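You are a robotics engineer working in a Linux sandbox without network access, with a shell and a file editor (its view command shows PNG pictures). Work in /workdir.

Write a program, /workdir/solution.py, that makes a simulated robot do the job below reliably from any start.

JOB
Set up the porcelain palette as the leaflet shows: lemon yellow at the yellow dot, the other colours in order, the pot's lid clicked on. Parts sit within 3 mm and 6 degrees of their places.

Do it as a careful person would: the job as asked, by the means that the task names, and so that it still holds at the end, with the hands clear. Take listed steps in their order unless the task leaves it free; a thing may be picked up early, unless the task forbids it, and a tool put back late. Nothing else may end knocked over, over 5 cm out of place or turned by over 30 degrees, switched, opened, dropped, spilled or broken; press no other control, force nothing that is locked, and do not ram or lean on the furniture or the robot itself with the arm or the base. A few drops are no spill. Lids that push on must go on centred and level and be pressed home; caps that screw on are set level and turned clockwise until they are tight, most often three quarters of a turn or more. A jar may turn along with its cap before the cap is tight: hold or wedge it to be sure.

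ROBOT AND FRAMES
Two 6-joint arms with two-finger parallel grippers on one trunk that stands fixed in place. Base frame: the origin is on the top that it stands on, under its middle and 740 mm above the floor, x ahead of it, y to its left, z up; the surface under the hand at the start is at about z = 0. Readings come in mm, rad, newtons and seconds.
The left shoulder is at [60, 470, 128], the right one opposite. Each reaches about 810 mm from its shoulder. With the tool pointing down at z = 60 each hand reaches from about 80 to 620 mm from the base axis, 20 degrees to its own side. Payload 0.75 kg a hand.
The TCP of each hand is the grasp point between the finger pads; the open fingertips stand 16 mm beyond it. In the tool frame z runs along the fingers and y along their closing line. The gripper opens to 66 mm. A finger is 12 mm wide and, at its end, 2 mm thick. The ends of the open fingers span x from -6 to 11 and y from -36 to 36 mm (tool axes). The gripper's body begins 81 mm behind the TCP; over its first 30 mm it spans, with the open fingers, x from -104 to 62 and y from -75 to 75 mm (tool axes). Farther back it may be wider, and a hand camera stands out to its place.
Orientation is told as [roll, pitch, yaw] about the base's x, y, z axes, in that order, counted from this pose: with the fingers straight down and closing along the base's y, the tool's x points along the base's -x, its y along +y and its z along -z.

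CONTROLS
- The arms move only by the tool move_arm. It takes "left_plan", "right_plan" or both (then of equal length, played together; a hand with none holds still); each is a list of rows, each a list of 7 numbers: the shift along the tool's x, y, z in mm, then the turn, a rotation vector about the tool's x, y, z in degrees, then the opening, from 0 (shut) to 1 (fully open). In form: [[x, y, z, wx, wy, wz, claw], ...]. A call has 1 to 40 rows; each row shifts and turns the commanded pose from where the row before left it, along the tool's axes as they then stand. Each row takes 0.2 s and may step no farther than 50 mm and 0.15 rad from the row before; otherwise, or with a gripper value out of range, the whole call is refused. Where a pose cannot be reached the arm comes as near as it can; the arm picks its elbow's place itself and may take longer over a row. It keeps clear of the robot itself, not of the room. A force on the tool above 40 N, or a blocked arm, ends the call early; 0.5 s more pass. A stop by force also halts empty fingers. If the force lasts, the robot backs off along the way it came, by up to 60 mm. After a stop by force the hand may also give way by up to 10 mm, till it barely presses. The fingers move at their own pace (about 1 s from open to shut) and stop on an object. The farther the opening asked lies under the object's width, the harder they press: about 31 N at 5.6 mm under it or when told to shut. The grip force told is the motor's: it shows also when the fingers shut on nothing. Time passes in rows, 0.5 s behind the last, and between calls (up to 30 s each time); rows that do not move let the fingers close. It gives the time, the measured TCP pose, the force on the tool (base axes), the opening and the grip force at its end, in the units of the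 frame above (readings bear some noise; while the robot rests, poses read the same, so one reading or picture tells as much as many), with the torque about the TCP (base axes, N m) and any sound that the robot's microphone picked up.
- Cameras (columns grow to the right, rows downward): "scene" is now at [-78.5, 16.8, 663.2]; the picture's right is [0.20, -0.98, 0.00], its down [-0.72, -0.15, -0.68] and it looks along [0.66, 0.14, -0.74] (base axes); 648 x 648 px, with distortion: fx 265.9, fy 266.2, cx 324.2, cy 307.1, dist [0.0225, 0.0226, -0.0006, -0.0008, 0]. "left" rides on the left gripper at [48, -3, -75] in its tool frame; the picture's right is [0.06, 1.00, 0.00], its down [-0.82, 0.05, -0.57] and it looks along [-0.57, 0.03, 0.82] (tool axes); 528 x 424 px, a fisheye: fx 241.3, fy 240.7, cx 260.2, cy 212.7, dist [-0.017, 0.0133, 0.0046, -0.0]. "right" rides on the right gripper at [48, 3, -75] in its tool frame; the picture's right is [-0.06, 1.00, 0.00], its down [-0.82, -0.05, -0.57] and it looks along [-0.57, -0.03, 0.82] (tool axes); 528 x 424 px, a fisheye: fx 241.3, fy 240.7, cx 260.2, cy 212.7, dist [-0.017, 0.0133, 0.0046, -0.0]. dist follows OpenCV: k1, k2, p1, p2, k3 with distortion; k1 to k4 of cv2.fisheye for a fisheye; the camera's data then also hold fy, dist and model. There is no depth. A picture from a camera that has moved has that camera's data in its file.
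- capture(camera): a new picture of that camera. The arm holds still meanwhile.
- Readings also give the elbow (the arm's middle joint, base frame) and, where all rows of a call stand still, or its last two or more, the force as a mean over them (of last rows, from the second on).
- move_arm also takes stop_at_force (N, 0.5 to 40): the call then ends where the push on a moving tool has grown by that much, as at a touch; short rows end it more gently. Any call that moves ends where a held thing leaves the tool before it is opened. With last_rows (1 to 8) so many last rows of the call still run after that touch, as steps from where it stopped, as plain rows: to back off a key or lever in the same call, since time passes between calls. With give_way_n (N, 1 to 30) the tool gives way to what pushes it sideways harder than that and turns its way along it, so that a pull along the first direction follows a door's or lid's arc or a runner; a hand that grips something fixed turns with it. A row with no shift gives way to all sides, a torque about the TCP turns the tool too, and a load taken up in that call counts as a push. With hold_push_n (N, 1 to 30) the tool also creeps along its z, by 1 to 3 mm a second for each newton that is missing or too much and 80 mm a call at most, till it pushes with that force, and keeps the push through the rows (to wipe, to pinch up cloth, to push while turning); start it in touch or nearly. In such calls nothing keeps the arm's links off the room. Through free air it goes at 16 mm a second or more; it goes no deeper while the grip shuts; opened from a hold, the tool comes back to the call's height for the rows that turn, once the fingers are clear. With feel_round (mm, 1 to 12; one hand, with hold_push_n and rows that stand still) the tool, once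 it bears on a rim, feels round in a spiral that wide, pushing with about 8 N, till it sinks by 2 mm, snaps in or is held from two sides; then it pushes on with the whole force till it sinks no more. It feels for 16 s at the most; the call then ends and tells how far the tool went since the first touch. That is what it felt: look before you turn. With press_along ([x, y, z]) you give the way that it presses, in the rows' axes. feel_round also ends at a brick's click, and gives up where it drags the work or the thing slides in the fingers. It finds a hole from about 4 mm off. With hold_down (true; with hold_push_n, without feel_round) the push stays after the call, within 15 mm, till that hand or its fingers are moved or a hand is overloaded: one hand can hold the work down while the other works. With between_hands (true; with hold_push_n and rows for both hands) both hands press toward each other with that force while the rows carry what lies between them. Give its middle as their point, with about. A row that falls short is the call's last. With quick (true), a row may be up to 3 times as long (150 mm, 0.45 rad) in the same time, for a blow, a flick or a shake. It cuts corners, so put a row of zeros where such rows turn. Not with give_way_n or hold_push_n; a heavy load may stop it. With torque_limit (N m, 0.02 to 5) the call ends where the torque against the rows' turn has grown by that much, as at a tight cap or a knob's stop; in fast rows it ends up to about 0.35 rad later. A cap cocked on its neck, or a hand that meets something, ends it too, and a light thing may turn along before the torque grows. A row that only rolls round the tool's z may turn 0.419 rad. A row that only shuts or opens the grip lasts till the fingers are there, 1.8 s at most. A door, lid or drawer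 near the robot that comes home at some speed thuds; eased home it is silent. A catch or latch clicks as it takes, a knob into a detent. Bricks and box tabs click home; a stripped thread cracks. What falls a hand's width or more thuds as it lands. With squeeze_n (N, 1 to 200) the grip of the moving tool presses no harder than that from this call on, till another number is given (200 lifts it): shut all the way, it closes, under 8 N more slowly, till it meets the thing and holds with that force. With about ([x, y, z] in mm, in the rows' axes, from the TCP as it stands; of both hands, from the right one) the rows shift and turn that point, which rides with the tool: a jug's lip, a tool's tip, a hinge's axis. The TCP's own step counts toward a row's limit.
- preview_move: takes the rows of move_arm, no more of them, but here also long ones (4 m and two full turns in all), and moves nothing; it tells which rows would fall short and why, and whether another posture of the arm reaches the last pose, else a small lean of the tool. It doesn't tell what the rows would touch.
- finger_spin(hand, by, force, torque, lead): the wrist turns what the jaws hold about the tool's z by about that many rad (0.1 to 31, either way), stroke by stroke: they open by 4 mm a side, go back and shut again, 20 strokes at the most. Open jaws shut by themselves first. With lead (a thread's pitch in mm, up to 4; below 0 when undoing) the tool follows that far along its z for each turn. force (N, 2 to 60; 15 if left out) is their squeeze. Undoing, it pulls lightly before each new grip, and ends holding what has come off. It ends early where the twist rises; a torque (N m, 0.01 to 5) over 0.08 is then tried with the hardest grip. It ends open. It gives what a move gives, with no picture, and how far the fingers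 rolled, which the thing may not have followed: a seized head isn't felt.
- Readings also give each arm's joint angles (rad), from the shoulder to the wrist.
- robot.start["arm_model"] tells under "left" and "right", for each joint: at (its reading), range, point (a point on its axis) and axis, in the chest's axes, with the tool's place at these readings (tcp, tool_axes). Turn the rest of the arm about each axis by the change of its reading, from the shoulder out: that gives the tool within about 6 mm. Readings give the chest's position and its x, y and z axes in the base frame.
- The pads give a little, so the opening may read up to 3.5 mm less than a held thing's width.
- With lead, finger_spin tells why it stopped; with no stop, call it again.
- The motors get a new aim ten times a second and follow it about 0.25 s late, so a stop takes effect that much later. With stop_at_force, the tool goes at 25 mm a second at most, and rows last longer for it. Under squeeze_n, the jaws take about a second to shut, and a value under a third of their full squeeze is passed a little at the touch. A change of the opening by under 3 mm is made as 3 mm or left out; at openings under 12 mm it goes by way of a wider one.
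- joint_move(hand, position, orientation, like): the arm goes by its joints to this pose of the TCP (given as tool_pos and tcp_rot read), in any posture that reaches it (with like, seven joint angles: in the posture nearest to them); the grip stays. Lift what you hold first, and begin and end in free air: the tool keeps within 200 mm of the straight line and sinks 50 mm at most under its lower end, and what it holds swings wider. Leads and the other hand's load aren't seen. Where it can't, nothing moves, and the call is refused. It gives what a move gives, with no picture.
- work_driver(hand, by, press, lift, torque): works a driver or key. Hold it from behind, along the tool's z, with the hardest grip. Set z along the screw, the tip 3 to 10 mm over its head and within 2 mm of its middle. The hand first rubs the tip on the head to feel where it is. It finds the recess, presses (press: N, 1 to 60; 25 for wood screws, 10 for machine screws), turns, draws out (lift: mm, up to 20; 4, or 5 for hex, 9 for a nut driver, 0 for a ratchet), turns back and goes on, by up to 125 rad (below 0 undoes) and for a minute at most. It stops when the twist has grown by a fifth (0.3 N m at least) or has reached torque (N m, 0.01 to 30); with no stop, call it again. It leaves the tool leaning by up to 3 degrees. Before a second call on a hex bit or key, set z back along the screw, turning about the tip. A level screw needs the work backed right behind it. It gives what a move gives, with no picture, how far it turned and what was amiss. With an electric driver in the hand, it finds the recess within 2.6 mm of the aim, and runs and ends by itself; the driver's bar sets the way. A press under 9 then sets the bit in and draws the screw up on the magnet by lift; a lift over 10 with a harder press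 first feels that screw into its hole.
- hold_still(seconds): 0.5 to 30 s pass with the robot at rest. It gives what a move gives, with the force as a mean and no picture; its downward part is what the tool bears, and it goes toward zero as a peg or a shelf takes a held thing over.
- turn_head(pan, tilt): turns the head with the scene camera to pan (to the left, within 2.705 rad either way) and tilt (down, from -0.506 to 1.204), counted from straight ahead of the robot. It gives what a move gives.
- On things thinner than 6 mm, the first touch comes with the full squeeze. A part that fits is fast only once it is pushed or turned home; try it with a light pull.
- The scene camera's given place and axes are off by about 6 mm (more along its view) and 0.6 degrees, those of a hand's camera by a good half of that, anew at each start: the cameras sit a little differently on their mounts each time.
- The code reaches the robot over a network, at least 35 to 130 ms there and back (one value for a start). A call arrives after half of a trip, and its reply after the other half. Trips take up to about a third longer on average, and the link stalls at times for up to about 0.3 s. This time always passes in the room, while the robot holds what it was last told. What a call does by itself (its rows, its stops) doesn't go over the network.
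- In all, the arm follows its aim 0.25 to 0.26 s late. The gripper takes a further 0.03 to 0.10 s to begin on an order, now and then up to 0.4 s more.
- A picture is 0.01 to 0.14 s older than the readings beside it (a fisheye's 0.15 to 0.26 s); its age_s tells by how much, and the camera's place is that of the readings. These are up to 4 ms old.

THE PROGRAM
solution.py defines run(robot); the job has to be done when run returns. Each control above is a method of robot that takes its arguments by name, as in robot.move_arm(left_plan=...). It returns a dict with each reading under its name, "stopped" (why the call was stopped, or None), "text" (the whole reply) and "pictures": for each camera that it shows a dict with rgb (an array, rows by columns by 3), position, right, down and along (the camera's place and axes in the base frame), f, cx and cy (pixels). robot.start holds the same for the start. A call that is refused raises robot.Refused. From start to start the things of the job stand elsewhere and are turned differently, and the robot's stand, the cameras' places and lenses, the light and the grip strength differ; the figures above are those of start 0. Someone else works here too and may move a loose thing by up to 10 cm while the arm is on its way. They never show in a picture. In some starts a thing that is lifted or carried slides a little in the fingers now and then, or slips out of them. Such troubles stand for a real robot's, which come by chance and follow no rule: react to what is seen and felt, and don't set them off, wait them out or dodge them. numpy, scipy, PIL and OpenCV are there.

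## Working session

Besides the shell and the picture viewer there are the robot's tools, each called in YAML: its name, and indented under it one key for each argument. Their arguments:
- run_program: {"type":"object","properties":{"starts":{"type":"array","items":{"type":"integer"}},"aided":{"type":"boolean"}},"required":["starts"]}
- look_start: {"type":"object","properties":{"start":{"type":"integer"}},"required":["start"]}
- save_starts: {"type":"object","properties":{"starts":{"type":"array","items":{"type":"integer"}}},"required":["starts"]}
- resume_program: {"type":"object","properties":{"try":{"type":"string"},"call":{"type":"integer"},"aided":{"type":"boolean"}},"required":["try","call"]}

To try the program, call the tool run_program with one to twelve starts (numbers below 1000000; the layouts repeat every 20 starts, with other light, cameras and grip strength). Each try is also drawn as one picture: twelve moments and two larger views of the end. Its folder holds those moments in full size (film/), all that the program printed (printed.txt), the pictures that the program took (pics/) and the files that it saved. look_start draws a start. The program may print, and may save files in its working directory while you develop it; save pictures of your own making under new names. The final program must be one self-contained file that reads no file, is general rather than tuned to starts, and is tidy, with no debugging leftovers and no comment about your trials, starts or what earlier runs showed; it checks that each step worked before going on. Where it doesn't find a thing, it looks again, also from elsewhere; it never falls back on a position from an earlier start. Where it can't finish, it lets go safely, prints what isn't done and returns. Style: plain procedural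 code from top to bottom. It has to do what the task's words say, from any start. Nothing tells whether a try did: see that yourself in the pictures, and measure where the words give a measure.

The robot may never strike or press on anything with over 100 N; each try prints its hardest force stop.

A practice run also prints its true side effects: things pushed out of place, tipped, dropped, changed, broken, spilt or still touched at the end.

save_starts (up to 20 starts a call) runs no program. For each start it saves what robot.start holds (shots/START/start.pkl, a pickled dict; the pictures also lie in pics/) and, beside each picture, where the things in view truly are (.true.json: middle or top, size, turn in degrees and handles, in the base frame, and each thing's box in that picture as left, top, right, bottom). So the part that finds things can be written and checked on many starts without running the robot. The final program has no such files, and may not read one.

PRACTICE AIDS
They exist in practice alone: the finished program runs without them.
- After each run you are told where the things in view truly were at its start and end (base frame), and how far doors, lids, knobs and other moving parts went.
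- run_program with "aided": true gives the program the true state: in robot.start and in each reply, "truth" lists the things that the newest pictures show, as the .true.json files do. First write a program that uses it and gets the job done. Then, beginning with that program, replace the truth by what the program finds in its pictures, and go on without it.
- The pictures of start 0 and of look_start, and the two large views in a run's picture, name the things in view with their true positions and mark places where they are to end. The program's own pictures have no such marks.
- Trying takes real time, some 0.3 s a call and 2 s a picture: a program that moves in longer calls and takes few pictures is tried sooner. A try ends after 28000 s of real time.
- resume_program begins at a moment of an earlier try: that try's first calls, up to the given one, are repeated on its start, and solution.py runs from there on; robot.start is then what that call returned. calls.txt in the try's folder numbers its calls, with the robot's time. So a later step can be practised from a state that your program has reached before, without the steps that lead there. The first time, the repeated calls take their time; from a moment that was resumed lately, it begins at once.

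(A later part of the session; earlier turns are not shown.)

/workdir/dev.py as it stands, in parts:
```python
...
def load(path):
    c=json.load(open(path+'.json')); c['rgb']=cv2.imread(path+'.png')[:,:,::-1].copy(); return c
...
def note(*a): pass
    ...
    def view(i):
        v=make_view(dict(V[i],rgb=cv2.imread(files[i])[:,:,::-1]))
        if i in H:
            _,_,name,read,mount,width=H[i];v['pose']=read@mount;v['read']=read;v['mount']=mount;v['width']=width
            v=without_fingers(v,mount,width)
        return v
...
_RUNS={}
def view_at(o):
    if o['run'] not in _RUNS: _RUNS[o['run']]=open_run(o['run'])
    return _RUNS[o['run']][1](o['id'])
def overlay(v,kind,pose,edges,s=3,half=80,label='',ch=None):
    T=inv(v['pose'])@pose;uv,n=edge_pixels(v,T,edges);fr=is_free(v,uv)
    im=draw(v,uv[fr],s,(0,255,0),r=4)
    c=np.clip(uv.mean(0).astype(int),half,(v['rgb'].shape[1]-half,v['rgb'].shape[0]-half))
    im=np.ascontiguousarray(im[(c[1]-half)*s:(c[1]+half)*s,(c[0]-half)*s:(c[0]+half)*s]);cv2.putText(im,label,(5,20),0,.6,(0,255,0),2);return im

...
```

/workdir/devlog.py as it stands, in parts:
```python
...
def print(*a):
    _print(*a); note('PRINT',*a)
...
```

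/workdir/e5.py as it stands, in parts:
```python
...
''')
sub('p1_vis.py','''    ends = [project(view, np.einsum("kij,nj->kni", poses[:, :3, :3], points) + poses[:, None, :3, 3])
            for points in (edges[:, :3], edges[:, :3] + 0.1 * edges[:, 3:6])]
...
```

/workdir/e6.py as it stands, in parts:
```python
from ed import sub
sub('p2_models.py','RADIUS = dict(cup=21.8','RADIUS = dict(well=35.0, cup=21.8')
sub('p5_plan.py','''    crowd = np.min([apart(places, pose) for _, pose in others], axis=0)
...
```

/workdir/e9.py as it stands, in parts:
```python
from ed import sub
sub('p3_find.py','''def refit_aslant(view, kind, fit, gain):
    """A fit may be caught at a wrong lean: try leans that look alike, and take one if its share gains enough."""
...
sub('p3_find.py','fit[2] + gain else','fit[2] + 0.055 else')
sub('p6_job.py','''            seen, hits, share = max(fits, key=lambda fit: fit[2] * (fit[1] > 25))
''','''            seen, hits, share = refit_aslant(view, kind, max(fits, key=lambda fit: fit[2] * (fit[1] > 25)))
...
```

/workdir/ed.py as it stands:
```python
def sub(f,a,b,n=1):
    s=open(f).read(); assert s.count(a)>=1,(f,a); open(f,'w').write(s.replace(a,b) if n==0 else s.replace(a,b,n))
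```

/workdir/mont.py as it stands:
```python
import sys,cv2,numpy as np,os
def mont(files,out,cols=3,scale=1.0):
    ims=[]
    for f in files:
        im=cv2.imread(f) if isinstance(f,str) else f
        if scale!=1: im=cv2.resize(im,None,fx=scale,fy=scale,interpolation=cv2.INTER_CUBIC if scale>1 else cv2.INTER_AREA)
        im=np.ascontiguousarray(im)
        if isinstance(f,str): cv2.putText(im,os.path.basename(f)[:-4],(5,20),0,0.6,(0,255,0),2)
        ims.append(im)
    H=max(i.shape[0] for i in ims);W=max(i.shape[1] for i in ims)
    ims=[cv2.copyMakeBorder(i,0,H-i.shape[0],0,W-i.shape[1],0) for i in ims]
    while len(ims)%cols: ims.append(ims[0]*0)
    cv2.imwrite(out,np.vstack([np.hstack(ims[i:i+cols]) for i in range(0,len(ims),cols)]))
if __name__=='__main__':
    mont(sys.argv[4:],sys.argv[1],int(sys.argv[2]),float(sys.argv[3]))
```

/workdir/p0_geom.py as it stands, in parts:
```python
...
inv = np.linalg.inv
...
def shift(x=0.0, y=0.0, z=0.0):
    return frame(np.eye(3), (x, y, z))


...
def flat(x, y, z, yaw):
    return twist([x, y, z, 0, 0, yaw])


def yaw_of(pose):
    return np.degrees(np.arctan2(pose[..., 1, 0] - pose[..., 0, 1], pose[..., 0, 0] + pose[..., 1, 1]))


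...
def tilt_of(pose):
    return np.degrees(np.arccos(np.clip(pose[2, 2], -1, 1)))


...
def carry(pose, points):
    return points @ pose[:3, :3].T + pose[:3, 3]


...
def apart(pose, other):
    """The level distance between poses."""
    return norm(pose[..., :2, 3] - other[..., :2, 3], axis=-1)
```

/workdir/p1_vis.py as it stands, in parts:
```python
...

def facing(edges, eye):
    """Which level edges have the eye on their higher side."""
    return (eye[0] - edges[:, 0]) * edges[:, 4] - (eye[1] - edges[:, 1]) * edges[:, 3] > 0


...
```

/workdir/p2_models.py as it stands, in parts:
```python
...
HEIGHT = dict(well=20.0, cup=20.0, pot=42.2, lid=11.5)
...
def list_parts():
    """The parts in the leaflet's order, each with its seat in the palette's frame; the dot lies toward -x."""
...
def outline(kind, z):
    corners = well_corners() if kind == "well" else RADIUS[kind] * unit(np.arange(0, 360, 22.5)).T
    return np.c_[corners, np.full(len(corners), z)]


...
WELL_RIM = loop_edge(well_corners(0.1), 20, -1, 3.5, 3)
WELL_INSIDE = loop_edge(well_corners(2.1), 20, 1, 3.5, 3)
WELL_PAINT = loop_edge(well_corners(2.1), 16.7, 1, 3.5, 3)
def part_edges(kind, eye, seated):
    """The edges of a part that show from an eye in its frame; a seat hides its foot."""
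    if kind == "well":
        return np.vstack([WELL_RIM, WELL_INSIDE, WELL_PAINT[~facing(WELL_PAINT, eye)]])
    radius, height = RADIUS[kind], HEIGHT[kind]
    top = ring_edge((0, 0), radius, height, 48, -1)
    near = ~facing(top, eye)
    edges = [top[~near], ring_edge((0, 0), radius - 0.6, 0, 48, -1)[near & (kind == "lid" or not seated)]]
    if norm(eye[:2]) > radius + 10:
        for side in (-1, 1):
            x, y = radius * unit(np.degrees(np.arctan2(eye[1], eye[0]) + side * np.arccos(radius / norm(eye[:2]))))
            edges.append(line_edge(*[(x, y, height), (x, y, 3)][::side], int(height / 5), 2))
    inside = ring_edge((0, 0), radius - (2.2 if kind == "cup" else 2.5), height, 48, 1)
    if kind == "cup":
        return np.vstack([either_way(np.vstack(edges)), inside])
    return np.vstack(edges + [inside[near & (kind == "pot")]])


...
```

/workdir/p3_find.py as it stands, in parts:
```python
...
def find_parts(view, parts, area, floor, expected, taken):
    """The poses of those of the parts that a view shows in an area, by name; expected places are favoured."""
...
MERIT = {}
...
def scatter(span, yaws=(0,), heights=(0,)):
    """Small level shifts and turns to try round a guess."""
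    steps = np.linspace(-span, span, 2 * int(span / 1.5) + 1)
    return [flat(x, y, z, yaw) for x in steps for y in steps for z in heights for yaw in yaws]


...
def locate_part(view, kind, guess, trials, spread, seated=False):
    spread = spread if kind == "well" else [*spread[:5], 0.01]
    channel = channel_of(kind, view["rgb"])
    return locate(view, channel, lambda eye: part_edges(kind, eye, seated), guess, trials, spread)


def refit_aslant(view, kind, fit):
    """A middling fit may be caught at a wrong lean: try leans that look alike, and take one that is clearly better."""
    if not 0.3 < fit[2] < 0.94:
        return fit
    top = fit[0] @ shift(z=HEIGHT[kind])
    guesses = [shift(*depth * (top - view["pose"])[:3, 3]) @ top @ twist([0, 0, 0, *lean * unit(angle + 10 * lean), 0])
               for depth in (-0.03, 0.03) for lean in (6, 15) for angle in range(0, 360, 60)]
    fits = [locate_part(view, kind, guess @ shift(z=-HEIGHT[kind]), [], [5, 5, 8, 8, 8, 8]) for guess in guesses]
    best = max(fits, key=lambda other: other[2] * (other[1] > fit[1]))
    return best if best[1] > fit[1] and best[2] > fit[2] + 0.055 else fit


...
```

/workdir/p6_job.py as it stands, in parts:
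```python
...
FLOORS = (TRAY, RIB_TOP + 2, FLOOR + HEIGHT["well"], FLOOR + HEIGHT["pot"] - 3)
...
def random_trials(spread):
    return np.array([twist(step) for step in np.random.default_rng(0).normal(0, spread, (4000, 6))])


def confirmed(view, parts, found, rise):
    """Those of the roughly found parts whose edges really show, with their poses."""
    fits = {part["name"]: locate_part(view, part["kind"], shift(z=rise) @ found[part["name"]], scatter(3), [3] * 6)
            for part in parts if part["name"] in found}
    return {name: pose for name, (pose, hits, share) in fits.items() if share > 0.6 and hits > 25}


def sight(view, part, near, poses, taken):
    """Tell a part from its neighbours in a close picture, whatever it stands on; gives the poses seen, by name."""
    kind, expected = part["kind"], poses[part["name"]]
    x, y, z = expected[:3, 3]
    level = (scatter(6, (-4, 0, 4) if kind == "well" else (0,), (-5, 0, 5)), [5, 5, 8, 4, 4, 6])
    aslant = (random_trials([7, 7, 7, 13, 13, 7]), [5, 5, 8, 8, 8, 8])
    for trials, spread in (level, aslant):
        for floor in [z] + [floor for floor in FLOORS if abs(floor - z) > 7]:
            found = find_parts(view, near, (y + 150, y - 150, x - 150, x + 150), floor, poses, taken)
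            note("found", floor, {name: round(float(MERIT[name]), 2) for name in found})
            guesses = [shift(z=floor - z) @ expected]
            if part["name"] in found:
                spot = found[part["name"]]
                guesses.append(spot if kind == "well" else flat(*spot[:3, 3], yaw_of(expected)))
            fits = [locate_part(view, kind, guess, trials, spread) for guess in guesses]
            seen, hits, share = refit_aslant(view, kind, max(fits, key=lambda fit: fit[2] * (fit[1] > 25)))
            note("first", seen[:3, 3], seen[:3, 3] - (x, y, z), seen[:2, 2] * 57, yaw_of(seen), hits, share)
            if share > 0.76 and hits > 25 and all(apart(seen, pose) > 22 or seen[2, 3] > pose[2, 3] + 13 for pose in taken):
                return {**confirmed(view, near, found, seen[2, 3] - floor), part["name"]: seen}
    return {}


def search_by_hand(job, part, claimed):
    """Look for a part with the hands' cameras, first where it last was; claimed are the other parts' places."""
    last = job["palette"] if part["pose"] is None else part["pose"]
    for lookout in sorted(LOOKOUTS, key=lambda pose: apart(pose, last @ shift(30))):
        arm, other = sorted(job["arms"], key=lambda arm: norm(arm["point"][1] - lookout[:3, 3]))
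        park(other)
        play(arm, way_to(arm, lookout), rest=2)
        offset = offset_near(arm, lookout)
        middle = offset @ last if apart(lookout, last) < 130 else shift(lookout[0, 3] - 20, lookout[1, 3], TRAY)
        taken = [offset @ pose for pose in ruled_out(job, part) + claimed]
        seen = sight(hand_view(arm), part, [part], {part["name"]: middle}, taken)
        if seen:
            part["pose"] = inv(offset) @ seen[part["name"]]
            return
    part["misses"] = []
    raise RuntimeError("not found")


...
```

View /workdir/v/a.png

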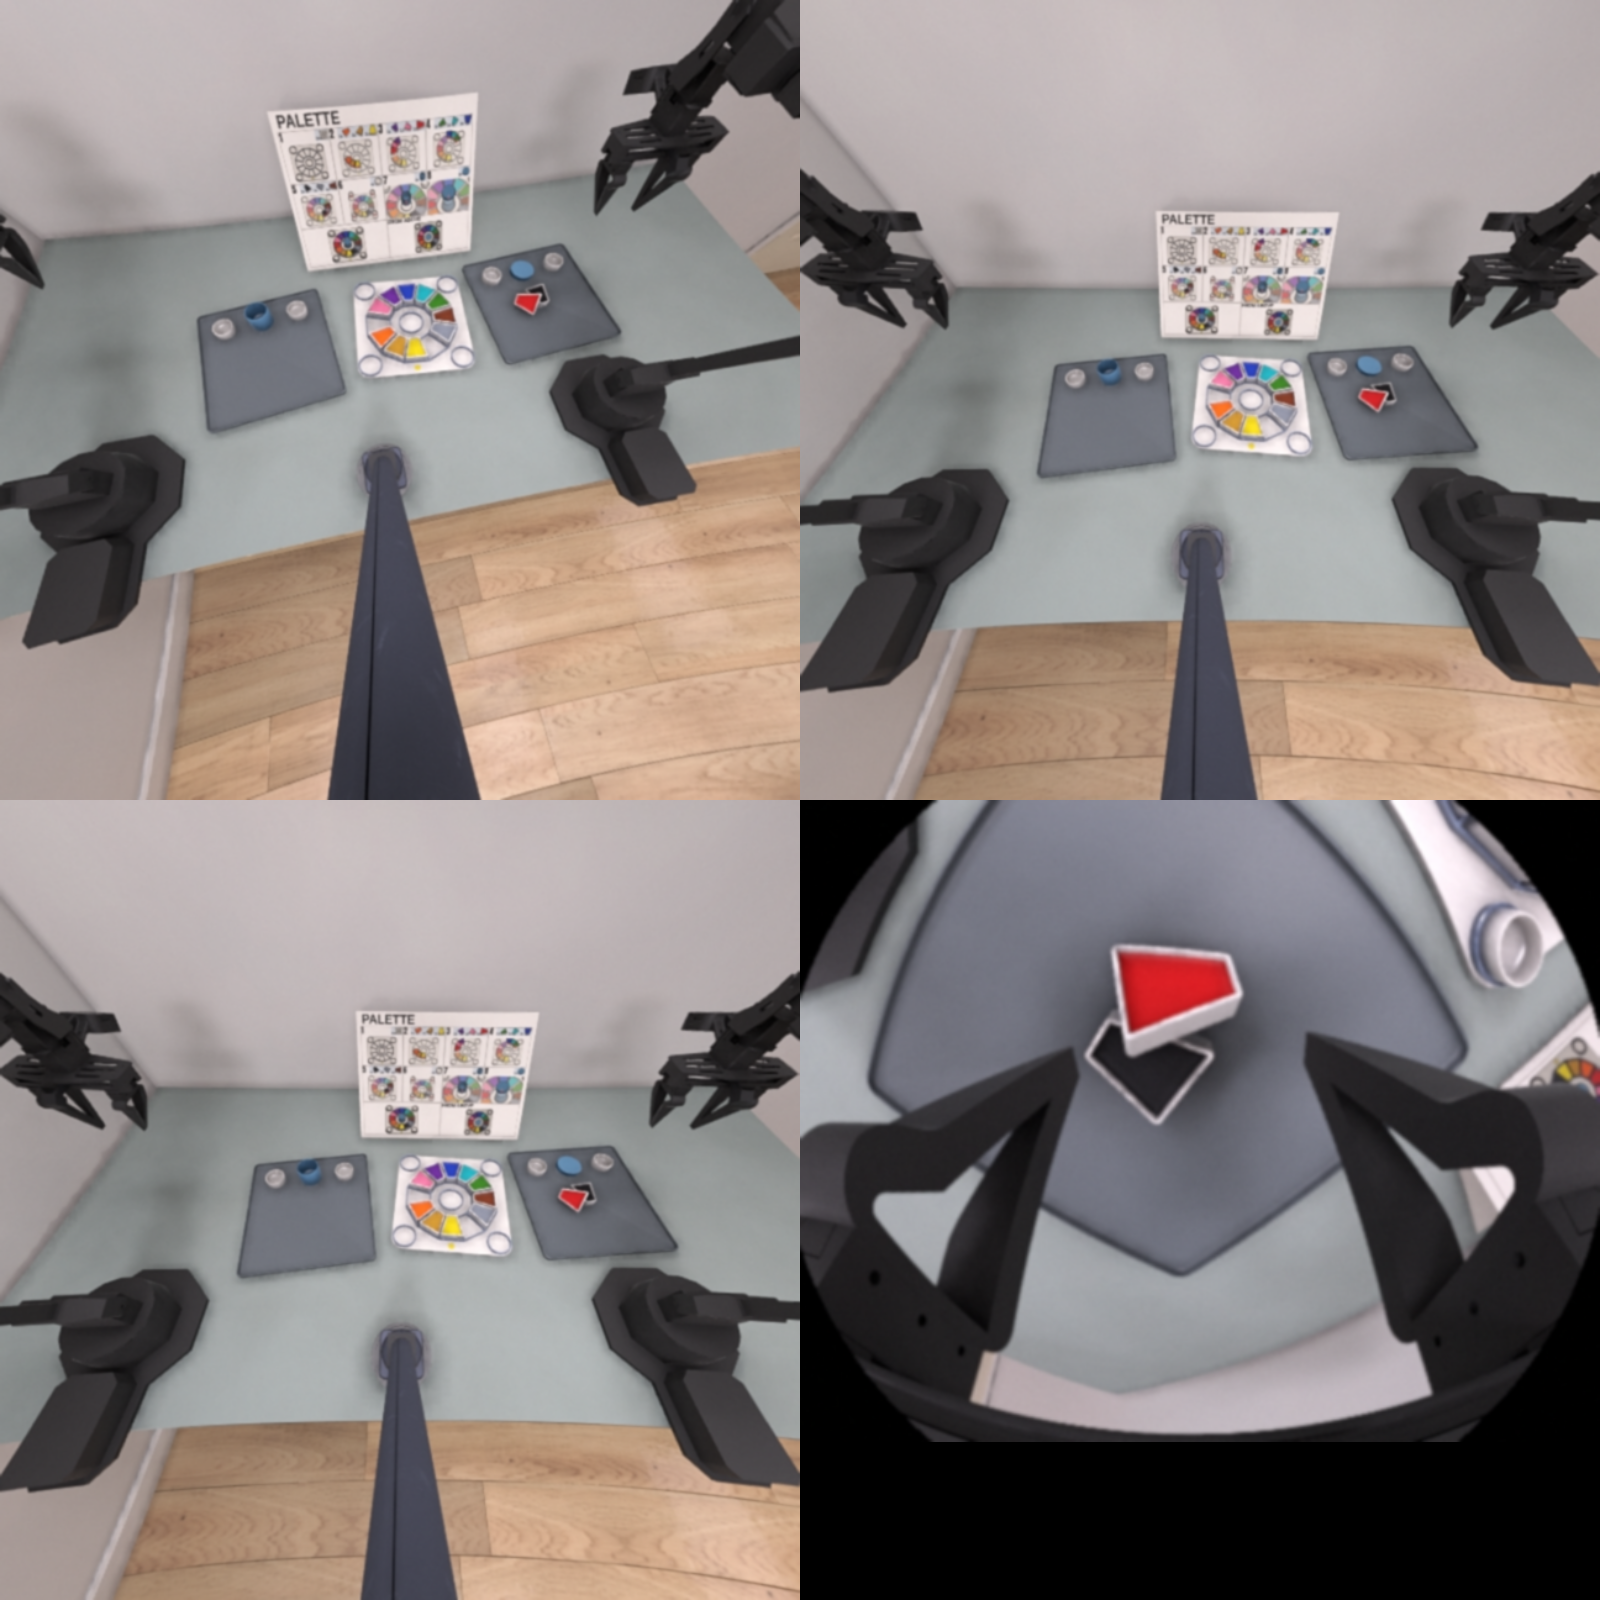

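```bash
cd /workdir && cat > t59.py <<'E'
import pickle,glob,numpy as np
np.set_printoptions(precision=2,suppress=True,linewidth=170)
F=[];S=[];M={}
for d in sorted(glob.glob('runs/02[5679]*')+glob.glob('runs/03*')):
    L=pickle.load(open(d+'/log.pkl','rb'));N=[l[1] for l in L if l[0]=='note'];cur=''
    for a,b in zip(N,N[1:]):
        if a[0]=='=====':cur=a[1]
        if a[0]=='first' and b[0]!='found': F.append([a[1][2],a[2][2],np.hypot(*a[3]),a[-1]])
        if a[0]=='second': S.append([a[1][2],np.hypot(*a[2]),a[5]])
        if a[0]=='survey': M.setdefault(cur.rstrip(' 1234'),[]).append(a[-1])
q=[0,1,2,5,25,50,75,95,99,100]
print(len(F));print(np.percentile(F,q,axis=0).T);print(np.percentile(S,q,axis=0).T)
for k,v in M.items(): print(k,len(v),np.percentile(v,[0,2,10,50]))
E
python t59.py; ls runs | tail -22 | tr '\n' ' '; grep -c DROP runs/028*/notes.txt
```

```text
579
[[ -9.54  -4.81  -3.07  -1.4    2.68   4.48   5.62   7.38  11.65  35.94]
 [-14.56  -6.02  -4.88  -3.93  -1.74  -0.22   0.99   3.49   7.42  13.35]
 [  0.06   0.23   0.29   0.48   1.08   1.92   2.91   4.76  11.16  33.21]
 [  0.51   0.8    0.82   0.86   0.9    0.95   0.99   1.     1.     1.  ]]
[[-6.9  -4.09 -2.9  -1.15  3.5   4.97  5.94  7.53 11.1  36.23]
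 [ 0.11  0.31  0.45  0.72  1.54  2.4   3.45  5.72 11.07 33.2 ]
 [ 0.03  0.2   0.66  0.78  0.86  0.89  0.94  0.99  1.    1.  ]]
lemon yellow 25 [0.59 0.59 0.64 0.81]
ochre 35 [0.58 0.78 0.98 1.08]
orange 42 [0.88 0.88 0.94 1.06]
scarlet 48 [0.63 0.68 0.74 1.04]
rose 24 [0.54 0.58 0.84 0.98]
violet 38 [0.77 0.91 1.04 1.19]
ultramarine 33 [0.91 0.94 1.03 1.13]
turquoise 33 [0.88 0.9  1.01 1.11]
sap green 41 [0.55 0.58 0.98 1.12]
burnt sienna 23 [0.97 0.98 1.04 1.23]
slate grey 32 [0.54 0.56 0.9  0.99]
lamp black 41 [0.44 0.63 0.69 0.99]
cup 100 [0.61 0.66 0.88 0.99]
pot 26 [0.58 0.62 0.73 0.84]
lid 24 [1.05 1.06 1.07 1.11]
026_start6 026_start7 026_start8 027_start10 027_start11 027_start12 027_start13 027_start14 027_start9 028_start15 028_start16 028_start17 028_start18 029_start16 029_start18 029_start19 030_start16 030_start17 031_start15 031_start17 031_start21 031_start24 runs/028_start15/notes.txt:17
runs/028_start16/notes.txt:15
runs/028_start17/notes.txt:16
runs/028_start18/notes.txt:15
```

```bash
cd /workdir && cat > mkhard.py <<'E'
from dev import *
H=[]
for d in sorted(glob.glob('runs/02[5-9]*')+glob.glob('runs/03*')):
    L=pickle.load(open(d+'/log.pkl','rb'));cur='';vid=-1;seen={}
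    for l in L:
        if l[0]=='view': vid+=1
        if l[0]=='part' and l[1] not in seen: seen[l[1]]=dict(run=d[5:],id=l[1],name=cur,kind=l[2],guess=l[3],firsts=[])
        if l[0]=='note':
            a=l[1]
            if a[0]=='=====':cur=a[1]
            if a[0]=='first': seen[vid]['firsts'].append((a[1][2],np.hypot(*a[3]),a[-1]))
    for s in seen.values():
        f=s['firsts']
        if f and (len(f)>1 or f[-1][2]<.85 or f[-1][1]>8 or f[-1][0]>12): H.append(s)
pickle.dump(H,open('hard.pkl','wb'));print(len(H))
import collections;print(collections.Counter((h['run'],h['name']) for h in H))
E
python mkhard.py
```

```text
89
Counter({('028_start16', 'pot'): 7, ('025_start2', 'slate grey'): 6, ('028_start15', 'turquoise'): 4, ('030_start17', 'orange'): 4, ('026_start8', 'cup 4'): 3, ('028_start16', 'cup 4'): 3, ('028_start17', 'sap green'): 3, ('030_start17', 'slate grey'): 3, ('031_start21', 'scarlet'): 3, ('028_start16', 'rose'): 2, ('028_start16', 'ultramarine'): 2, ('028_start16', 'turquoise'): 2, ('028_start16', 'cup 1'): 2, ('028_start17', 'turquoise'): 2, ('028_start17', 'slate grey'): 2, ('028_start17', 'cup 2'): 2, ('028_start18', 'violet'): 2, ('028_start18', 'cup 2'): 2, ('028_start18', 'cup 3'): 2, ('025_start2', 'sap green'): 1, ('025_start3', 'cup 4'): 1, ('026_start8', 'ochre'): 1, ('026_start8', 'violet'): 1, ('026_start8', 'sap green'): 1, ('027_start13', 'slate grey'): 1, ('027_start14', 'ochre'): 1, ('028_start15', 'lemon yellow'): 1, ('028_start15', 'scarlet'): 1, ('028_start15', 'rose'): 1, ('028_start15', 'burnt sienna'): 1, ('028_start15', 'slate grey'): 1, ('028_start15', 'cup 1'): 1, ('028_start15', 'cup 2'): 1, ('028_start15', 'cup 3'): 1, ('028_start16', 'ochre'): 1, ('028_start16', 'scarlet'): 1, ('028_start16', 'slate grey'): 1, ('028_start16',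 'lamp black'): 1, ('028_start16', 'cup 2'): 1, ('028_start17', 'ochre'): 1, ('028_start17', 'scarlet'): 1, ('028_start17', 'rose'): 1, ('028_start17', 'pot'): 1, ('028_start18', 'ochre'): 1, ('028_start18', 'rose'): 1, ('028_start18', 'cup 4'): 1, ('029_start18', 'ultramarine'): 1, ('030_start17', 'turquoise'): 1, ('030_start17', 'sap green'): 1, ('031_start21', 'cup 1'): 1, ('031_start24', 'scarlet'): 1, ('031_start24', 'pot'): 1})
```

```bash
cd /workdir && rm -rf old2 && mkdir old2 && cp p[0-9]_*.py old2/ && cat > e10.py <<'E'
import re
s=open('p6_job.py').read()
a=s.index('def sight(');b=s.index('def search_by_hand(')
s=s[:a]+'''def can_lie(kind, pose, taken):
    """Whether a pose keeps above the table and out of the places that are taken."""
    return carry(pose, outline(kind, 0))[:, 2].min() > -11 and all(
        apart(pose, other) > 22 or pose[2, 3] > other[2, 3] + 13 for other in taken)


def sight(view, part, near, poses, taken):
    """Tell a part from its neighbours in a close picture, whatever it stands on; gives the poses seen, by name."""
    kind, expected = part["kind"], poses[part["name"]]
    x, y, z = expected[:3, 3]
    level = (scatter(6, (-4, 0, 4) if kind == "well" else (0,), (-5, 0, 5)), [5, 5, 8, 4, 4, 6], [0])
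    aslant = (random_trials([7, 7, 7, 13, 13, 7]), [5, 5, 8, 8, 8, 8], range(0, 360, 26 if kind == "well" else 360))
    best, seen = 0.74, {}
    for trials, spread, turns in (level, aslant):
        for floor in [z] + [floor for floor in FLOORS if abs(floor - z) > 7]:
            found = find_parts(view, near, (y + 150, y - 150, x - 150, x + 150), floor, poses, taken)
            note("found", floor, {name: round(float(MERIT[name]), 2) for name in found})
            guesses = [shift(z=floor - z) @ expected]
            if part["name"] in found:
                spot = found[part["name"]]
                guesses += [flat(*spot[:3, 3], yaw_of(spot if kind == "well" else expected) + turn) for turn in turns]
            fits = [locate_part(view, kind, guess, trials, spread) for guess in guesses]
            pose, hits, share = refit_aslant(view, kind, max(fits, key=lambda fit: fit[2] * (fit[1] > 25)))
            note("first", pose[:3, 3], pose[:3, 3] - (x, y, z), pose[:2, 2] * 57, yaw_of(pose), hits, share)
            if share > best and hits > 25 and can_lie(kind, pose, taken):
                best, seen = share, {**confirmed(view, near, found, pose[2, 3] - floor), part["name"]: pose}
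            if best > 0.84:
                return seen
    return seen


'''+s[b:]
open('p6_job.py','w').write(s)
E
python e10.py; cat > t60.py <<'E'
from dev import *
H=pickle.load(open('hard.pkl','rb'));k=int(sys.argv[1]);out=[]
for n,h in enumerate(H):
    if n%2!=k: continue
    v=view_at(h);L=_RUNS[h['run']][0] if '_RUNS' in globals() else None
E
cat > t60.py <<'E'
import dev
from dev import *
H=pickle.load(open('hard.pkl','rb'));k=int(sys.argv[1]);out={}
for n,h in enumerate(H):
    if n%2!=k: continue
    v=view_at(h);part=[p for p in list_parts() if p['name']==h['name']][0];N=[]
    dev.note=lambda *a:N.append(a)
    t=time.time();s=sight(v,part,[part],{h['name']:h['guess']},[]);F=[a for a in N if a[0]=='first']
    p=s.get(h['name']);b=[a for a in F if p is not None and np.allclose(a[1],p[:3,3])]
    out[n]=p
    print(n,h['run'],h['id'],h['name'],'old',len(h['firsts']),np.array(h['firsts'][-1]),'new',len(F),np.array([p[2,3],tilt_of(p),b[0][-1]]) if b else round(max(a[-1] for a in F),2),round(time.time()-t,1),flush=True)
pickle.dump(out,open(f'h{k}.pkl','wb'))
E
export OMP_NUM_THREADS=1; python t60.py 0 > o1.txt & python t60.py 1 > o2.txt; wait; sort -n o1.txt o2.txt | sed 's/_start/_/'
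```

```text
0 025_2 105 sap green old 1 [11.55 11.96  0.91] new 1 [12.58 12.73  0.87] 0.7
1 025_2 136 slate grey old 1 [25.15  3.7   0.58] new 8 0.64 8.9
2 025_2 137 slate grey old 1 [35.94  3.97  0.51] new 8 [10.79  3.84  0.81] 10.5
3 025_2 140 slate grey old 1 [-4.76  1.75  0.67] new 2 [9.86 4.71 0.96] 1.3
4 025_2 141 slate grey old 1 [5.9  2.29 0.51] new 10 0.68 11.6
5 025_2 142 slate grey old 1 [6.02 2.29 0.55] new 8 0.66 10.5
6 025_2 147 slate grey old 1 [12.09  1.52  0.92] new 1 [11.39  1.43  0.88] 0.7
7 025_3 168 cup 4 old 1 [4.18 1.93 0.84] new 1 [5.29 1.53 0.85] 0.6
8 026_8 18 ochre old 1 [7.   2.88 0.81] new 1 [6.31 7.79 0.88] 0.7
9 026_8 77 violet old 1 [0.95 5.1  0.85] new 1 [0.95 5.14 0.85] 0.7
10 026_8 122 sap green old 1 [7.38 3.63 0.85] new 1 [7.38 3.66 0.85] 0.7
11 026_8 205 cup 4 old 1 [6.88 8.25 0.95] new 1 [6.88 8.32 0.95] 0.2
12 026_8 206 cup 4 old 1 [7.4  8.98 0.91] new 1 [7.4  9.06 0.91] 0.6
13 026_8 215 cup 4 old 1 [7.19 9.91 0.84] new 8 [ 7.19 10.01  0.84] 4.1
14 027_13 118 slate grey old 4 [2.71 5.23 0.91] new 3 [2.53 4.9  0.9 ] 1.9
15 027_14 17 ochre old 1 [2.21 2.01 0.84] new 6 [2.77 3.82 0.85] 6.6
16 028_15 7 lemon yellow old 1 [-0.86  6.33  0.83] new 3 [ 3.44 14.18  0.84] 2.1
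17 028_15 60 scarlet old 1 [11.37  2.29  0.85] new 1 [11.37  2.3   0.85] 0.7
18 028_15 76 rose old 1 [ 9.33 15.94  0.85] new 1 [ 9.33 16.24  0.85] 0.7
19 028_15 201 turquoise old 2 [16.98 11.31  0.72] new 3 [17.91 24.91  0.85] 2.0
20 028_15 202 turquoise old 6 [22.38 30.61  0.61] new 8 0.67 10.7
21 028_15 214 turquoise old 1 [13.68  3.2   0.73] new 8 [15.51 20.79  0.84] 11.1
22 028_15 215 turquoise old 1 [15.44 10.13  0.7 ] new 8 [17.83 27.53  0.82] 11.6
23 028_15 250 burnt sienna old 1 [13.05  1.57  0.88] new 1 [13.05  1.57  0.88] 0.7
24 028_15 263 slate grey old 1 [7.3  1.58 0.83] new 8 [7.35 1.48 0.84] 9.3
25 028_15 289 cup 1 old 1 [2.74 2.87 0.85] new 1 [2.74 2.88 0.85] 0.6
26 028_15 299 cup 2 old 6 [42.57 12.56  0.57] new 8 0.7 3.3
27 028_15 324 cup 3 old 6 [32.74  8.25  0.68] new 8 0.74 4.0
28 028_16 16 ochre old 2 [15.    3.46  0.9 ] new 1 [15.7  6.7  0.9] 0.6
29 028_16 64 scarlet old 1 [12.58 10.84  0.84] new 3 [13.67 12.56  0.87] 2.2
30 028_16 88 rose old 6 [25.8  20.46  0.35] new 8 0.35 4.5
31 028_16 110 rose old 6 [28.95 24.34  0.38] new 8 0.4 3.9
32 028_16 136 ultramarine old 1 [ 2.9  14.82  0.98] new 1 [ 2.9  15.07  0.98] 0.4
33 028_16 137 ultramarine old 1 [ 7.24 16.52  0.96] new 1 [ 7.24 16.85  0.96] 0.4
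34 028_16 146 turquoise old 1 [4.42 2.55 0.85] new 1 [4.42 2.57 0.85] 0.7
35 028_16 154 turquoise old 1 [13.44  2.    0.88] new 1 [13.44  2.01  0.88] 0.8
36 028_16 266 slate grey old 1 [13.17  3.8   0.9 ] new 1 [13.17  3.82  0.9 ] 0.7
37 028_16 282 lamp black old 1 [1.13 6.12 0.76] new 8 [ 2.34 15.59  0.82] 10.0
38 028_16 295 cup 1 old 3 [47.25  4.32  0.96] new 1 [3.31 2.66 0.94] 0.2
39 028_16 296 cup 1 old 1 [46.14  4.19  0.99] new 1 [46.14  4.21  0.99] 0.2
40 028_16 310 cup 2 old 1 [ 7.65 12.84  0.98] new 1 [ 7.65 13.02  0.98] 0.2
41 028_16 342 cup 4 old 6 [16.5  49.21  0.64] new 8 0.64 1.5
42 028_16 350 cup 4 old 4 [ 6.34 27.17  0.8 ] new 8 [ 6.34 28.47  0.8 ] 4.0
43 028_16 351 cup 4 old 1 [ 8.34 28.53  0.83] new 3 [10.12 34.48  0.86] 1.4
44 028_16 367 pot old 6 [14.43 20.62  0.38] new 5 [24.27 41.25  0.99] 1.1
45 028_16 375 pot old 4 [22.87 37.93  0.96] new 2 [22.85 41.65  0.98] 0.4
46 028_16 376 pot old 1 [19.26 38.38  0.88] new 1 [19.26 42.32  0.88] 0.3
47 028_16 381 pot old 6 [22.52 39.53  0.62] new 8 [30.54 52.11  0.76] 1.7
48 028_16 389 pot old 4 [-3.88 19.65  1.  ] new 8 1.0 0.7
49 028_16 390 pot old 1 [-6.82  8.62  1.  ] new 1 [-6.82  8.7   1.  ] 0.2
50 028_16 406 pot old 6 [15.72 20.96  0.32] new 8 0.71 1.0
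51 028_17 81 ochre old 1 [ 8.91 13.12  0.96] new 1 [ 8.91 13.31  0.96] 0.4
52 028_17 117 scarlet old 1 [13.1   1.78  0.85] new 1 [13.1   1.79  0.85] 0.8
53 028_17 131 rose old 1 [9.78 8.68 0.91] new 1 [9.78 8.76 0.91] 0.7
54 028_17 175 turquoise old 1 [4.74 8.51 0.73] new 6 [ 7.57 15.85  0.8 ] 8.5
55 028_17 179 turquoise old 1 [10.87  9.58  0.79] new 8 [13.64 12.59  0.82] 9.9
56 028_17 192 sap green old 1 [ 5.18 13.59  0.88] new 1 [ 5.18 13.79  0.88] 0.8
57 028_17 201 sap green old 2 [17.89 12.42  0.79] new 8 [19.75 21.85  0.83] 9.7
58 028_17 202 sap green old 1 [18.33 17.9   0.89] new 1 [18.33 18.31  0.89] 0.7
59 028_17 230 slate grey old 1 [ 7.12 15.04  0.93] new 1 [ 7.12 15.3   0.93] 0.7
60 028_17 234 slate grey old 1 [15.61  5.41  0.75] new 2 [16.81 17.16  0.84] 1.4
61 028_17 278 cup 2 old 1 [15.68  8.4   0.7 ] new 5 [15.05 35.16  0.98] 2.2
62 028_17 290 cup 2 old 1 [12.61  5.78  0.99] new 1 [12.61  5.82  0.99] 0.2
63 028_17 397 pot old 1 [13.03  3.28  0.94] new 1 [13.03  3.3   0.94] 0.4
64 028_18 24 ochre old 1 [14.38  8.48  0.87] new 1 [14.38  8.56  0.87] 0.7
65 028_18 68 rose old 1 [13.45  6.22  0.91] new 1 [13.45  6.27  0.91] 0.7
66 028_18 81 violet old 1 [11.94 11.74  0.96] new 1 [11.94 11.88  0.96] 0.4
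67 028_18 82 violet old 1 [13.38 12.79  0.96] new 1 [13.38 12.96  0.96] 0.4
68 028_18 247 cup 2 old 6 [42.97 12.21  0.58] new 8 0.73 3.7
69 028_18 250 cup 2 old 4 [ 7.98 21.62  0.91] new 1 [9.68 0.85 0.94] 0.6
70 028_18 281 cup 3 old 6 [37.97  2.76  0.54] new 8 0.61 3.8
71 028_18 287 cup 3 old 4 [3.13 2.02 0.99] new 1 [3.25 1.64 0.98] 0.2
72 028_18 298 cup 4 old 1 [ 7.84 19.01  0.86] new 1 [ 7.84 19.48  0.86] 0.6
73 029_18 74 ultramarine old 1 [3.55 1.46 0.81] new 8 [3.35 2.38 0.82] 9.7
74 030_17 29 orange old 1 [3.27 3.15 0.78] new 1 [ 3.83 21.86  0.96] 0.8
75 030_17 33 orange old 1 [0.35 2.16 0.84] new 1 [ 4.19 25.31  0.9 ] 0.7
76 030_17 41 orange old 1 [0.28 3.51 0.84] new 1 [ 1.85 17.88  0.92] 0.8
77 030_17 63 orange old 1 [1.1  4.43 0.85] new 1 [ 1.66 14.39  0.93] 0.7
78 030_17 144 turquoise old 1 [9.53 9.39 0.82] new 1 [ 9.74 16.87  0.9 ] 0.7
79 030_17 162 sap green old 1 [ 9.56 10.07  0.81] new 1 [ 9.42 20.46  0.92] 0.7
80 030_17 192 slate grey old 1 [ 6.39 10.99  0.94] new 1 [ 6.29 20.53  1.  ] 0.7
81 030_17 200 slate grey old 1 [ 6.99 11.77  0.9 ] new 1 [ 5.96 17.52  0.99] 0.7
82 030_17 203 slate grey old 1 [ 6.73 12.1   0.92] new 1 [ 6.33 19.71  0.98] 0.7
83 031_21 151 cup 1 old 1 [6.03 2.91 0.83] new 8 [6.36 3.15 0.84] 3.7
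84 031_21 217 scarlet old 5 [-9.54 21.41  0.81] new 8 0.82 9.0
85 031_21 219 scarlet old 5 [12.71 33.2   0.82] new 8 [12.71 35.63  0.82] 8.6
86 031_21 220 scarlet old 1 [16.19 33.21  0.98] new 1 [16.19 35.64  0.98] 0.4
87 031_24 34 scarlet old 1 [4.78 1.78 0.85] new 1 [4.78 1.79 0.85] 0.7
88 031_24 166 pot old 1 [5.8  8.35 0.98] new 1 [5.8  8.42 0.98] 0.2
```

```bash
cd /workdir && cat > t61.py <<'E'
from dev import *
H=pickle.load(open('hard.pkl','rb'));R={**pickle.load(open('h0.pkl','rb')),**pickle.load(open('h1.pkl','rb'))}
ims=[]
for n in map(int,sys.argv[1:]):
    h=H[n];v=view_at(h);p=R[n] if R[n] is not None else h['guess']
    ims.append(overlay(v,h['kind'],p,part_edges(h['kind'],(inv(p)@v['pose'])[:3,3],False),2,95,f"{n} {h['name']} {'' if R[n] is not None else 'NONE'}"))
mont(ims,'v/a.png',4)
E
python t61.py 1 2 4 20 21 22 37 54 55 57 73 84 85 86 16 24
```

```text
(no output)
```

View /workdir/v/a.png

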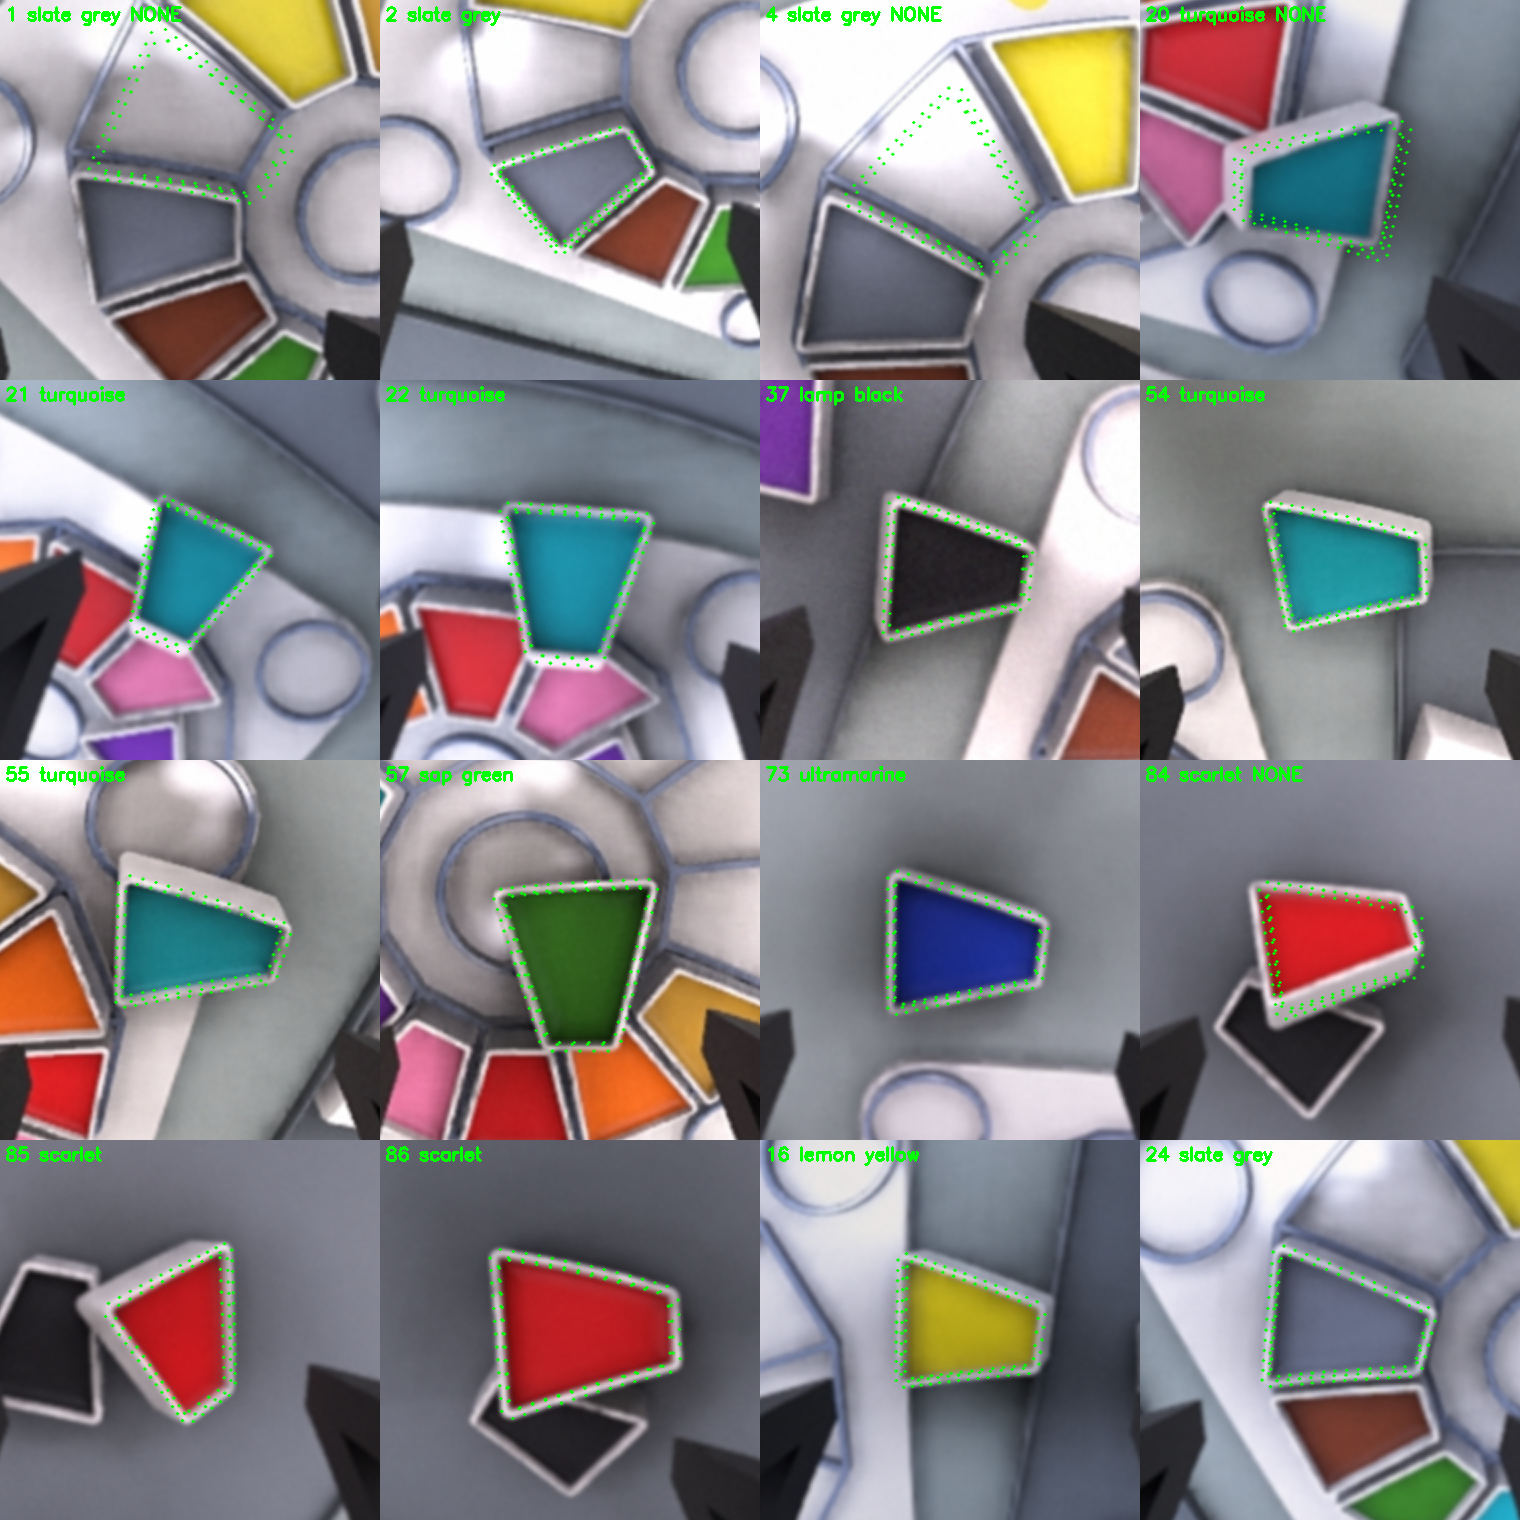

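```bash
cd /workdir && cat > e11.py <<'E'
from ed import sub
sub('p1_vis.py','''def facing(edges, eye):
    """Which level edges have the eye on their higher side."""
    return (eye[0] - edges[:, 0]) * edges[:, 4] - (eye[1] - edges[:, 1]) * edges[:, 3] > 0
''','''def facing(edges, eye, margin=0.0):
    """Which level edges have the eye on their higher side, or within a margin of it."""
    return (eye[0] - edges[:, 0]) * edges[:, 4] - (eye[1] - edges[:, 1]) * edges[:, 3] > -margin
''')
sub('p2_models.py','''        return np.vstack([WELL_RIM, WELL_INSIDE, WELL_PAINT[~facing(WELL_PAINT, eye)]])
''','''        rim = WELL_RIM.copy()
        rim[~facing(rim, eye, 0.4 * eye[2]) & (not seated), 2] = 0
        return np.vstack([rim, WELL_INSIDE, WELL_PAINT[~facing(WELL_PAINT, eye)]])
''')
sub('p3_find.py','''def refit_aslant(''','''def locate_level(view, kind, guess):
    trials = scatter(6, (-4, 0, 4) if kind == "well" else (0,), (-5, 0, 5))
    return locate_part(view, kind, guess, trials, [5, 5, 8, 4, 4, 6])


def locate_tumbled(view, kind, guess, count=12000):
    """Fit a part whose top shows about where it would at a guessed pose, at any lean, turn and distance."""
    random, up = np.random.default_rng(0), np.array([0, 0, HEIGHT[kind]])
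    leans = Rotation.from_rotvec(random.normal(0, (20, 20, 0), (count, 3)), degrees=True)
    turns = Rotation.from_rotvec(random.uniform(0, (0, 0, 360 * (kind == "well")), (count, 3)), degrees=True)
    ray = (inv(guess) @ view["pose"])[:3, 3] - up
    trials = np.tile(np.eye(4), (count, 1, 1))
    trials[:, :3, :3] = (leans * turns).as_matrix()
    trials[:, :3, 3] = up - leans.apply(up) + ray * random.normal(0, 0.06, (count, 1)) + random.normal(0, 3, (count, 3))
    return locate_part(view, kind, guess, trials, [5, 5, 8, 8, 8, 8])


def refit_aslant(''')
sub('p6_job.py','''    level = (scatter(6, (-4, 0, 4) if kind == "well" else (0,), (-5, 0, 5)), [5, 5, 8, 4, 4, 6], [0])
    aslant = (random_trials([7, 7, 7, 13, 13, 7]), [5, 5, 8, 8, 8, 8], range(0, 360, 26 if kind == "well" else 360))
    best, seen = 0.74, {}
    for trials, spread, turns in (level, aslant):
''','''    best, seen = 0.74, {}
    for fit_from in (locate_level, locate_tumbled):
''')
sub('p6_job.py','''                guesses += [flat(*spot[:3, 3], yaw_of(spot if kind == "well" else expected) + turn) for turn in turns]
            fits = [locate_part(view, kind, guess, trials, spread) for guess in guesses]
''','''                guesses.append(spot if kind == "well" else flat(*spot[:3, 3], yaw_of(expected)))
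            fits = [fit_from(view, kind, guess) for guess in guesses]
''')
E
python e11.py; sort -n o1.txt o2.txt > o_prev.txt
export OMP_NUM_THREADS=1; python t60.py 0 > o1.txt & python t60.py 1 > o2.txt; wait; sort -n o1.txt o2.txt > o_new.txt
python - <<'E'
for a,b in zip(open('/workdir/o_prev.txt'),open('/workdir/o_new.txt')):
    x=a.split('new')[1].rsplit(' ',1)[0];y=b.split('new')[1]
    if x!=y.rsplit(' ',1)[0] or '[' not in y: print(a.split(' old')[0],'|',x,'|',y.strip())
E
```

```text
1 025_start2 136 slate grey |  8 0.64 | 8 0.61 6.5
2 025_start2 137 slate grey |  8 [10.79  3.84  0.81] | 8 [10.66  3.84  0.8 ] 6.9
4 025_start2 141 slate grey |  10 0.68 | 10 0.68 8.4
5 025_start2 142 slate grey |  8 0.66 | 8 0.66 7.0
15 027_start14 17 ochre |  6 [2.77 3.82 0.85] | 6 [2.1  6.38 0.85] 4.9
20 028_start15 202 turquoise |  8 0.67 | 8 0.67 6.8
21 028_start15 214 turquoise |  8 [15.51 20.79  0.84] | 8 [15.37 20.98  0.84] 7.1
26 028_start15 299 cup 2 |  8 0.7 | 8 0.71 4.8
27 028_start15 324 cup 3 |  8 0.74 | 8 0.56 4.6
30 028_start16 88 rose |  8 0.35 | 8 0.38 5.1
31 028_start16 110 rose |  8 0.4 | 8 0.4 4.9
37 028_start16 282 lamp black |  8 [ 2.34 15.59  0.82] | 8 [ 2.98 16.17  0.83] 7.0
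41 028_start16 342 cup 4 |  8 0.64 | 8 0.64 2.4
42 028_start16 350 cup 4 |  8 [ 6.34 28.47  0.8 ] | 8 [ 6.91 28.86  0.83] 5.4
44 028_start16 367 pot |  5 [24.27 41.25  0.99] | 8 0.69 2.5
47 028_start16 381 pot |  8 [30.54 52.11  0.76] | 8 [30.48 52.14  0.76] 2.1
48 028_start16 389 pot |  8 1.0 | 8 0.51 2.0
50 028_start16 406 pot |  8 0.71 | 8 0.69 1.8
55 028_start17 179 turquoise |  8 [13.64 12.59  0.82] | 8 [10.87  9.68  0.79] 6.8
57 028_start17 201 sap green |  8 [19.75 21.85  0.83] | 8 [20.16 19.95  0.84] 6.9
58 028_start17 202 sap green |  1 [18.33 18.31  0.89] | 2 [17.86 17.9   0.88] 1.5
61 028_start17 278 cup 2 |  5 [15.05 35.16  0.98] | 5 [15.3  35.4   0.98] 2.5
67 028_start18 82 violet |  1 [13.38 12.96  0.96] | 1 [6.41 6.77 0.88] 0.7
68 028_start18 247 cup 2 |  8 0.73 | 8 [45.34  4.57  0.76] 4.4
70 028_start18 281 cup 3 |  8 0.61 | 8 0.65 4.4
73 029_start18 74 ultramarine |  8 [3.35 2.38 0.82] | 8 [3.55 1.47 0.81] 6.6
83 031_start21 151 cup 1 |  8 [6.36 3.15 0.84] | 8 [6.03 2.93 0.83] 4.6
84 031_start21 217 scarlet |  8 0.82 | 7 [12.69 46.53  0.87] 5.9
85 031_start21 219 scarlet |  8 [12.71 35.63  0.82] | 8 [ 8.23 32.59  0.77] 6.4
```

```bash
cd /workdir && cat > e12.py <<'E'
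from ed import sub
sub('p2_models.py','''        rim = WELL_RIM.copy()
        rim[~facing(rim, eye, 0.4 * eye[2]) & (not seated), 2] = 0
''','''        rim = WELL_RIM[facing(WELL_RIM, eye, 0.5 * eye[2])]
''')
E
python e12.py
cat > cmp.sh <<'E'
export OMP_NUM_THREADS=1; python t60.py 0 > o1.txt & python t60.py 1 > o2.txt; wait; sort -n o1.txt o2.txt > o_new.txt
python - <<'F'
for a,b in zip(open('/workdir/o_prev.txt'),open('/workdir/o_new.txt')):
    x=a.split('new')[1].rsplit(' ',1)[0];y=b.split('new')[1]
    if x!=y.rsplit(' ',1)[0] and '[' in x+y: print(a.split(' old')[0],'|',x,'|',y.strip())
F
E
sh cmp.sh; python t61.py 20 26 27 30 31 41 44 47 48 50 68 70 84 85 55 67
```

```text
2 025_start2 137 slate grey |  8 [10.79  3.84  0.81] | 8 [9.75 5.49 0.79] 7.2
15 027_start14 17 ochre |  6 [2.77 3.82 0.85] | 6 [2.1  6.38 0.85] 4.9
21 028_start15 214 turquoise |  8 [15.51 20.79  0.84] | 8 [15.37 20.98  0.84] 7.2
37 028_start16 282 lamp black |  8 [ 2.34 15.59  0.82] | 8 [ 2.98 16.17  0.83] 7.0
42 028_start16 350 cup 4 |  8 [ 6.34 28.47  0.8 ] | 8 [ 6.91 28.86  0.83] 5.2
44 028_start16 367 pot |  5 [24.27 41.25  0.99] | 8 0.69 2.4
47 028_start16 381 pot |  8 [30.54 52.11  0.76] | 8 [30.48 52.14  0.76] 2.1
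55 028_start17 179 turquoise |  8 [13.64 12.59  0.82] | 8 [13.6  12.52  0.82] 6.8
57 028_start17 201 sap green |  8 [19.75 21.85  0.83] | 8 [20.16 19.95  0.84] 6.6
61 028_start17 278 cup 2 |  5 [15.05 35.16  0.98] | 5 [15.3  35.4   0.98] 2.7
67 028_start18 82 violet |  1 [13.38 12.96  0.96] | 1 [13.32 13.06  0.95] 0.4
68 028_start18 247 cup 2 |  8 0.73 | 8 [45.34  4.57  0.76] 4.5
73 029_start18 74 ultramarine |  8 [3.35 2.38 0.82] | 8 [3.55 1.47 0.81] 6.6
83 031_start21 151 cup 1 |  8 [6.36 3.15 0.84] | 8 [6.03 2.93 0.83] 4.2
84 031_start21 217 scarlet |  8 0.82 | 7 [12.69 46.53  0.87] 5.8
85 031_start21 219 scarlet |  8 [12.71 35.63  0.82] | 8 [ 8.23 32.59  0.77] 6.0
```

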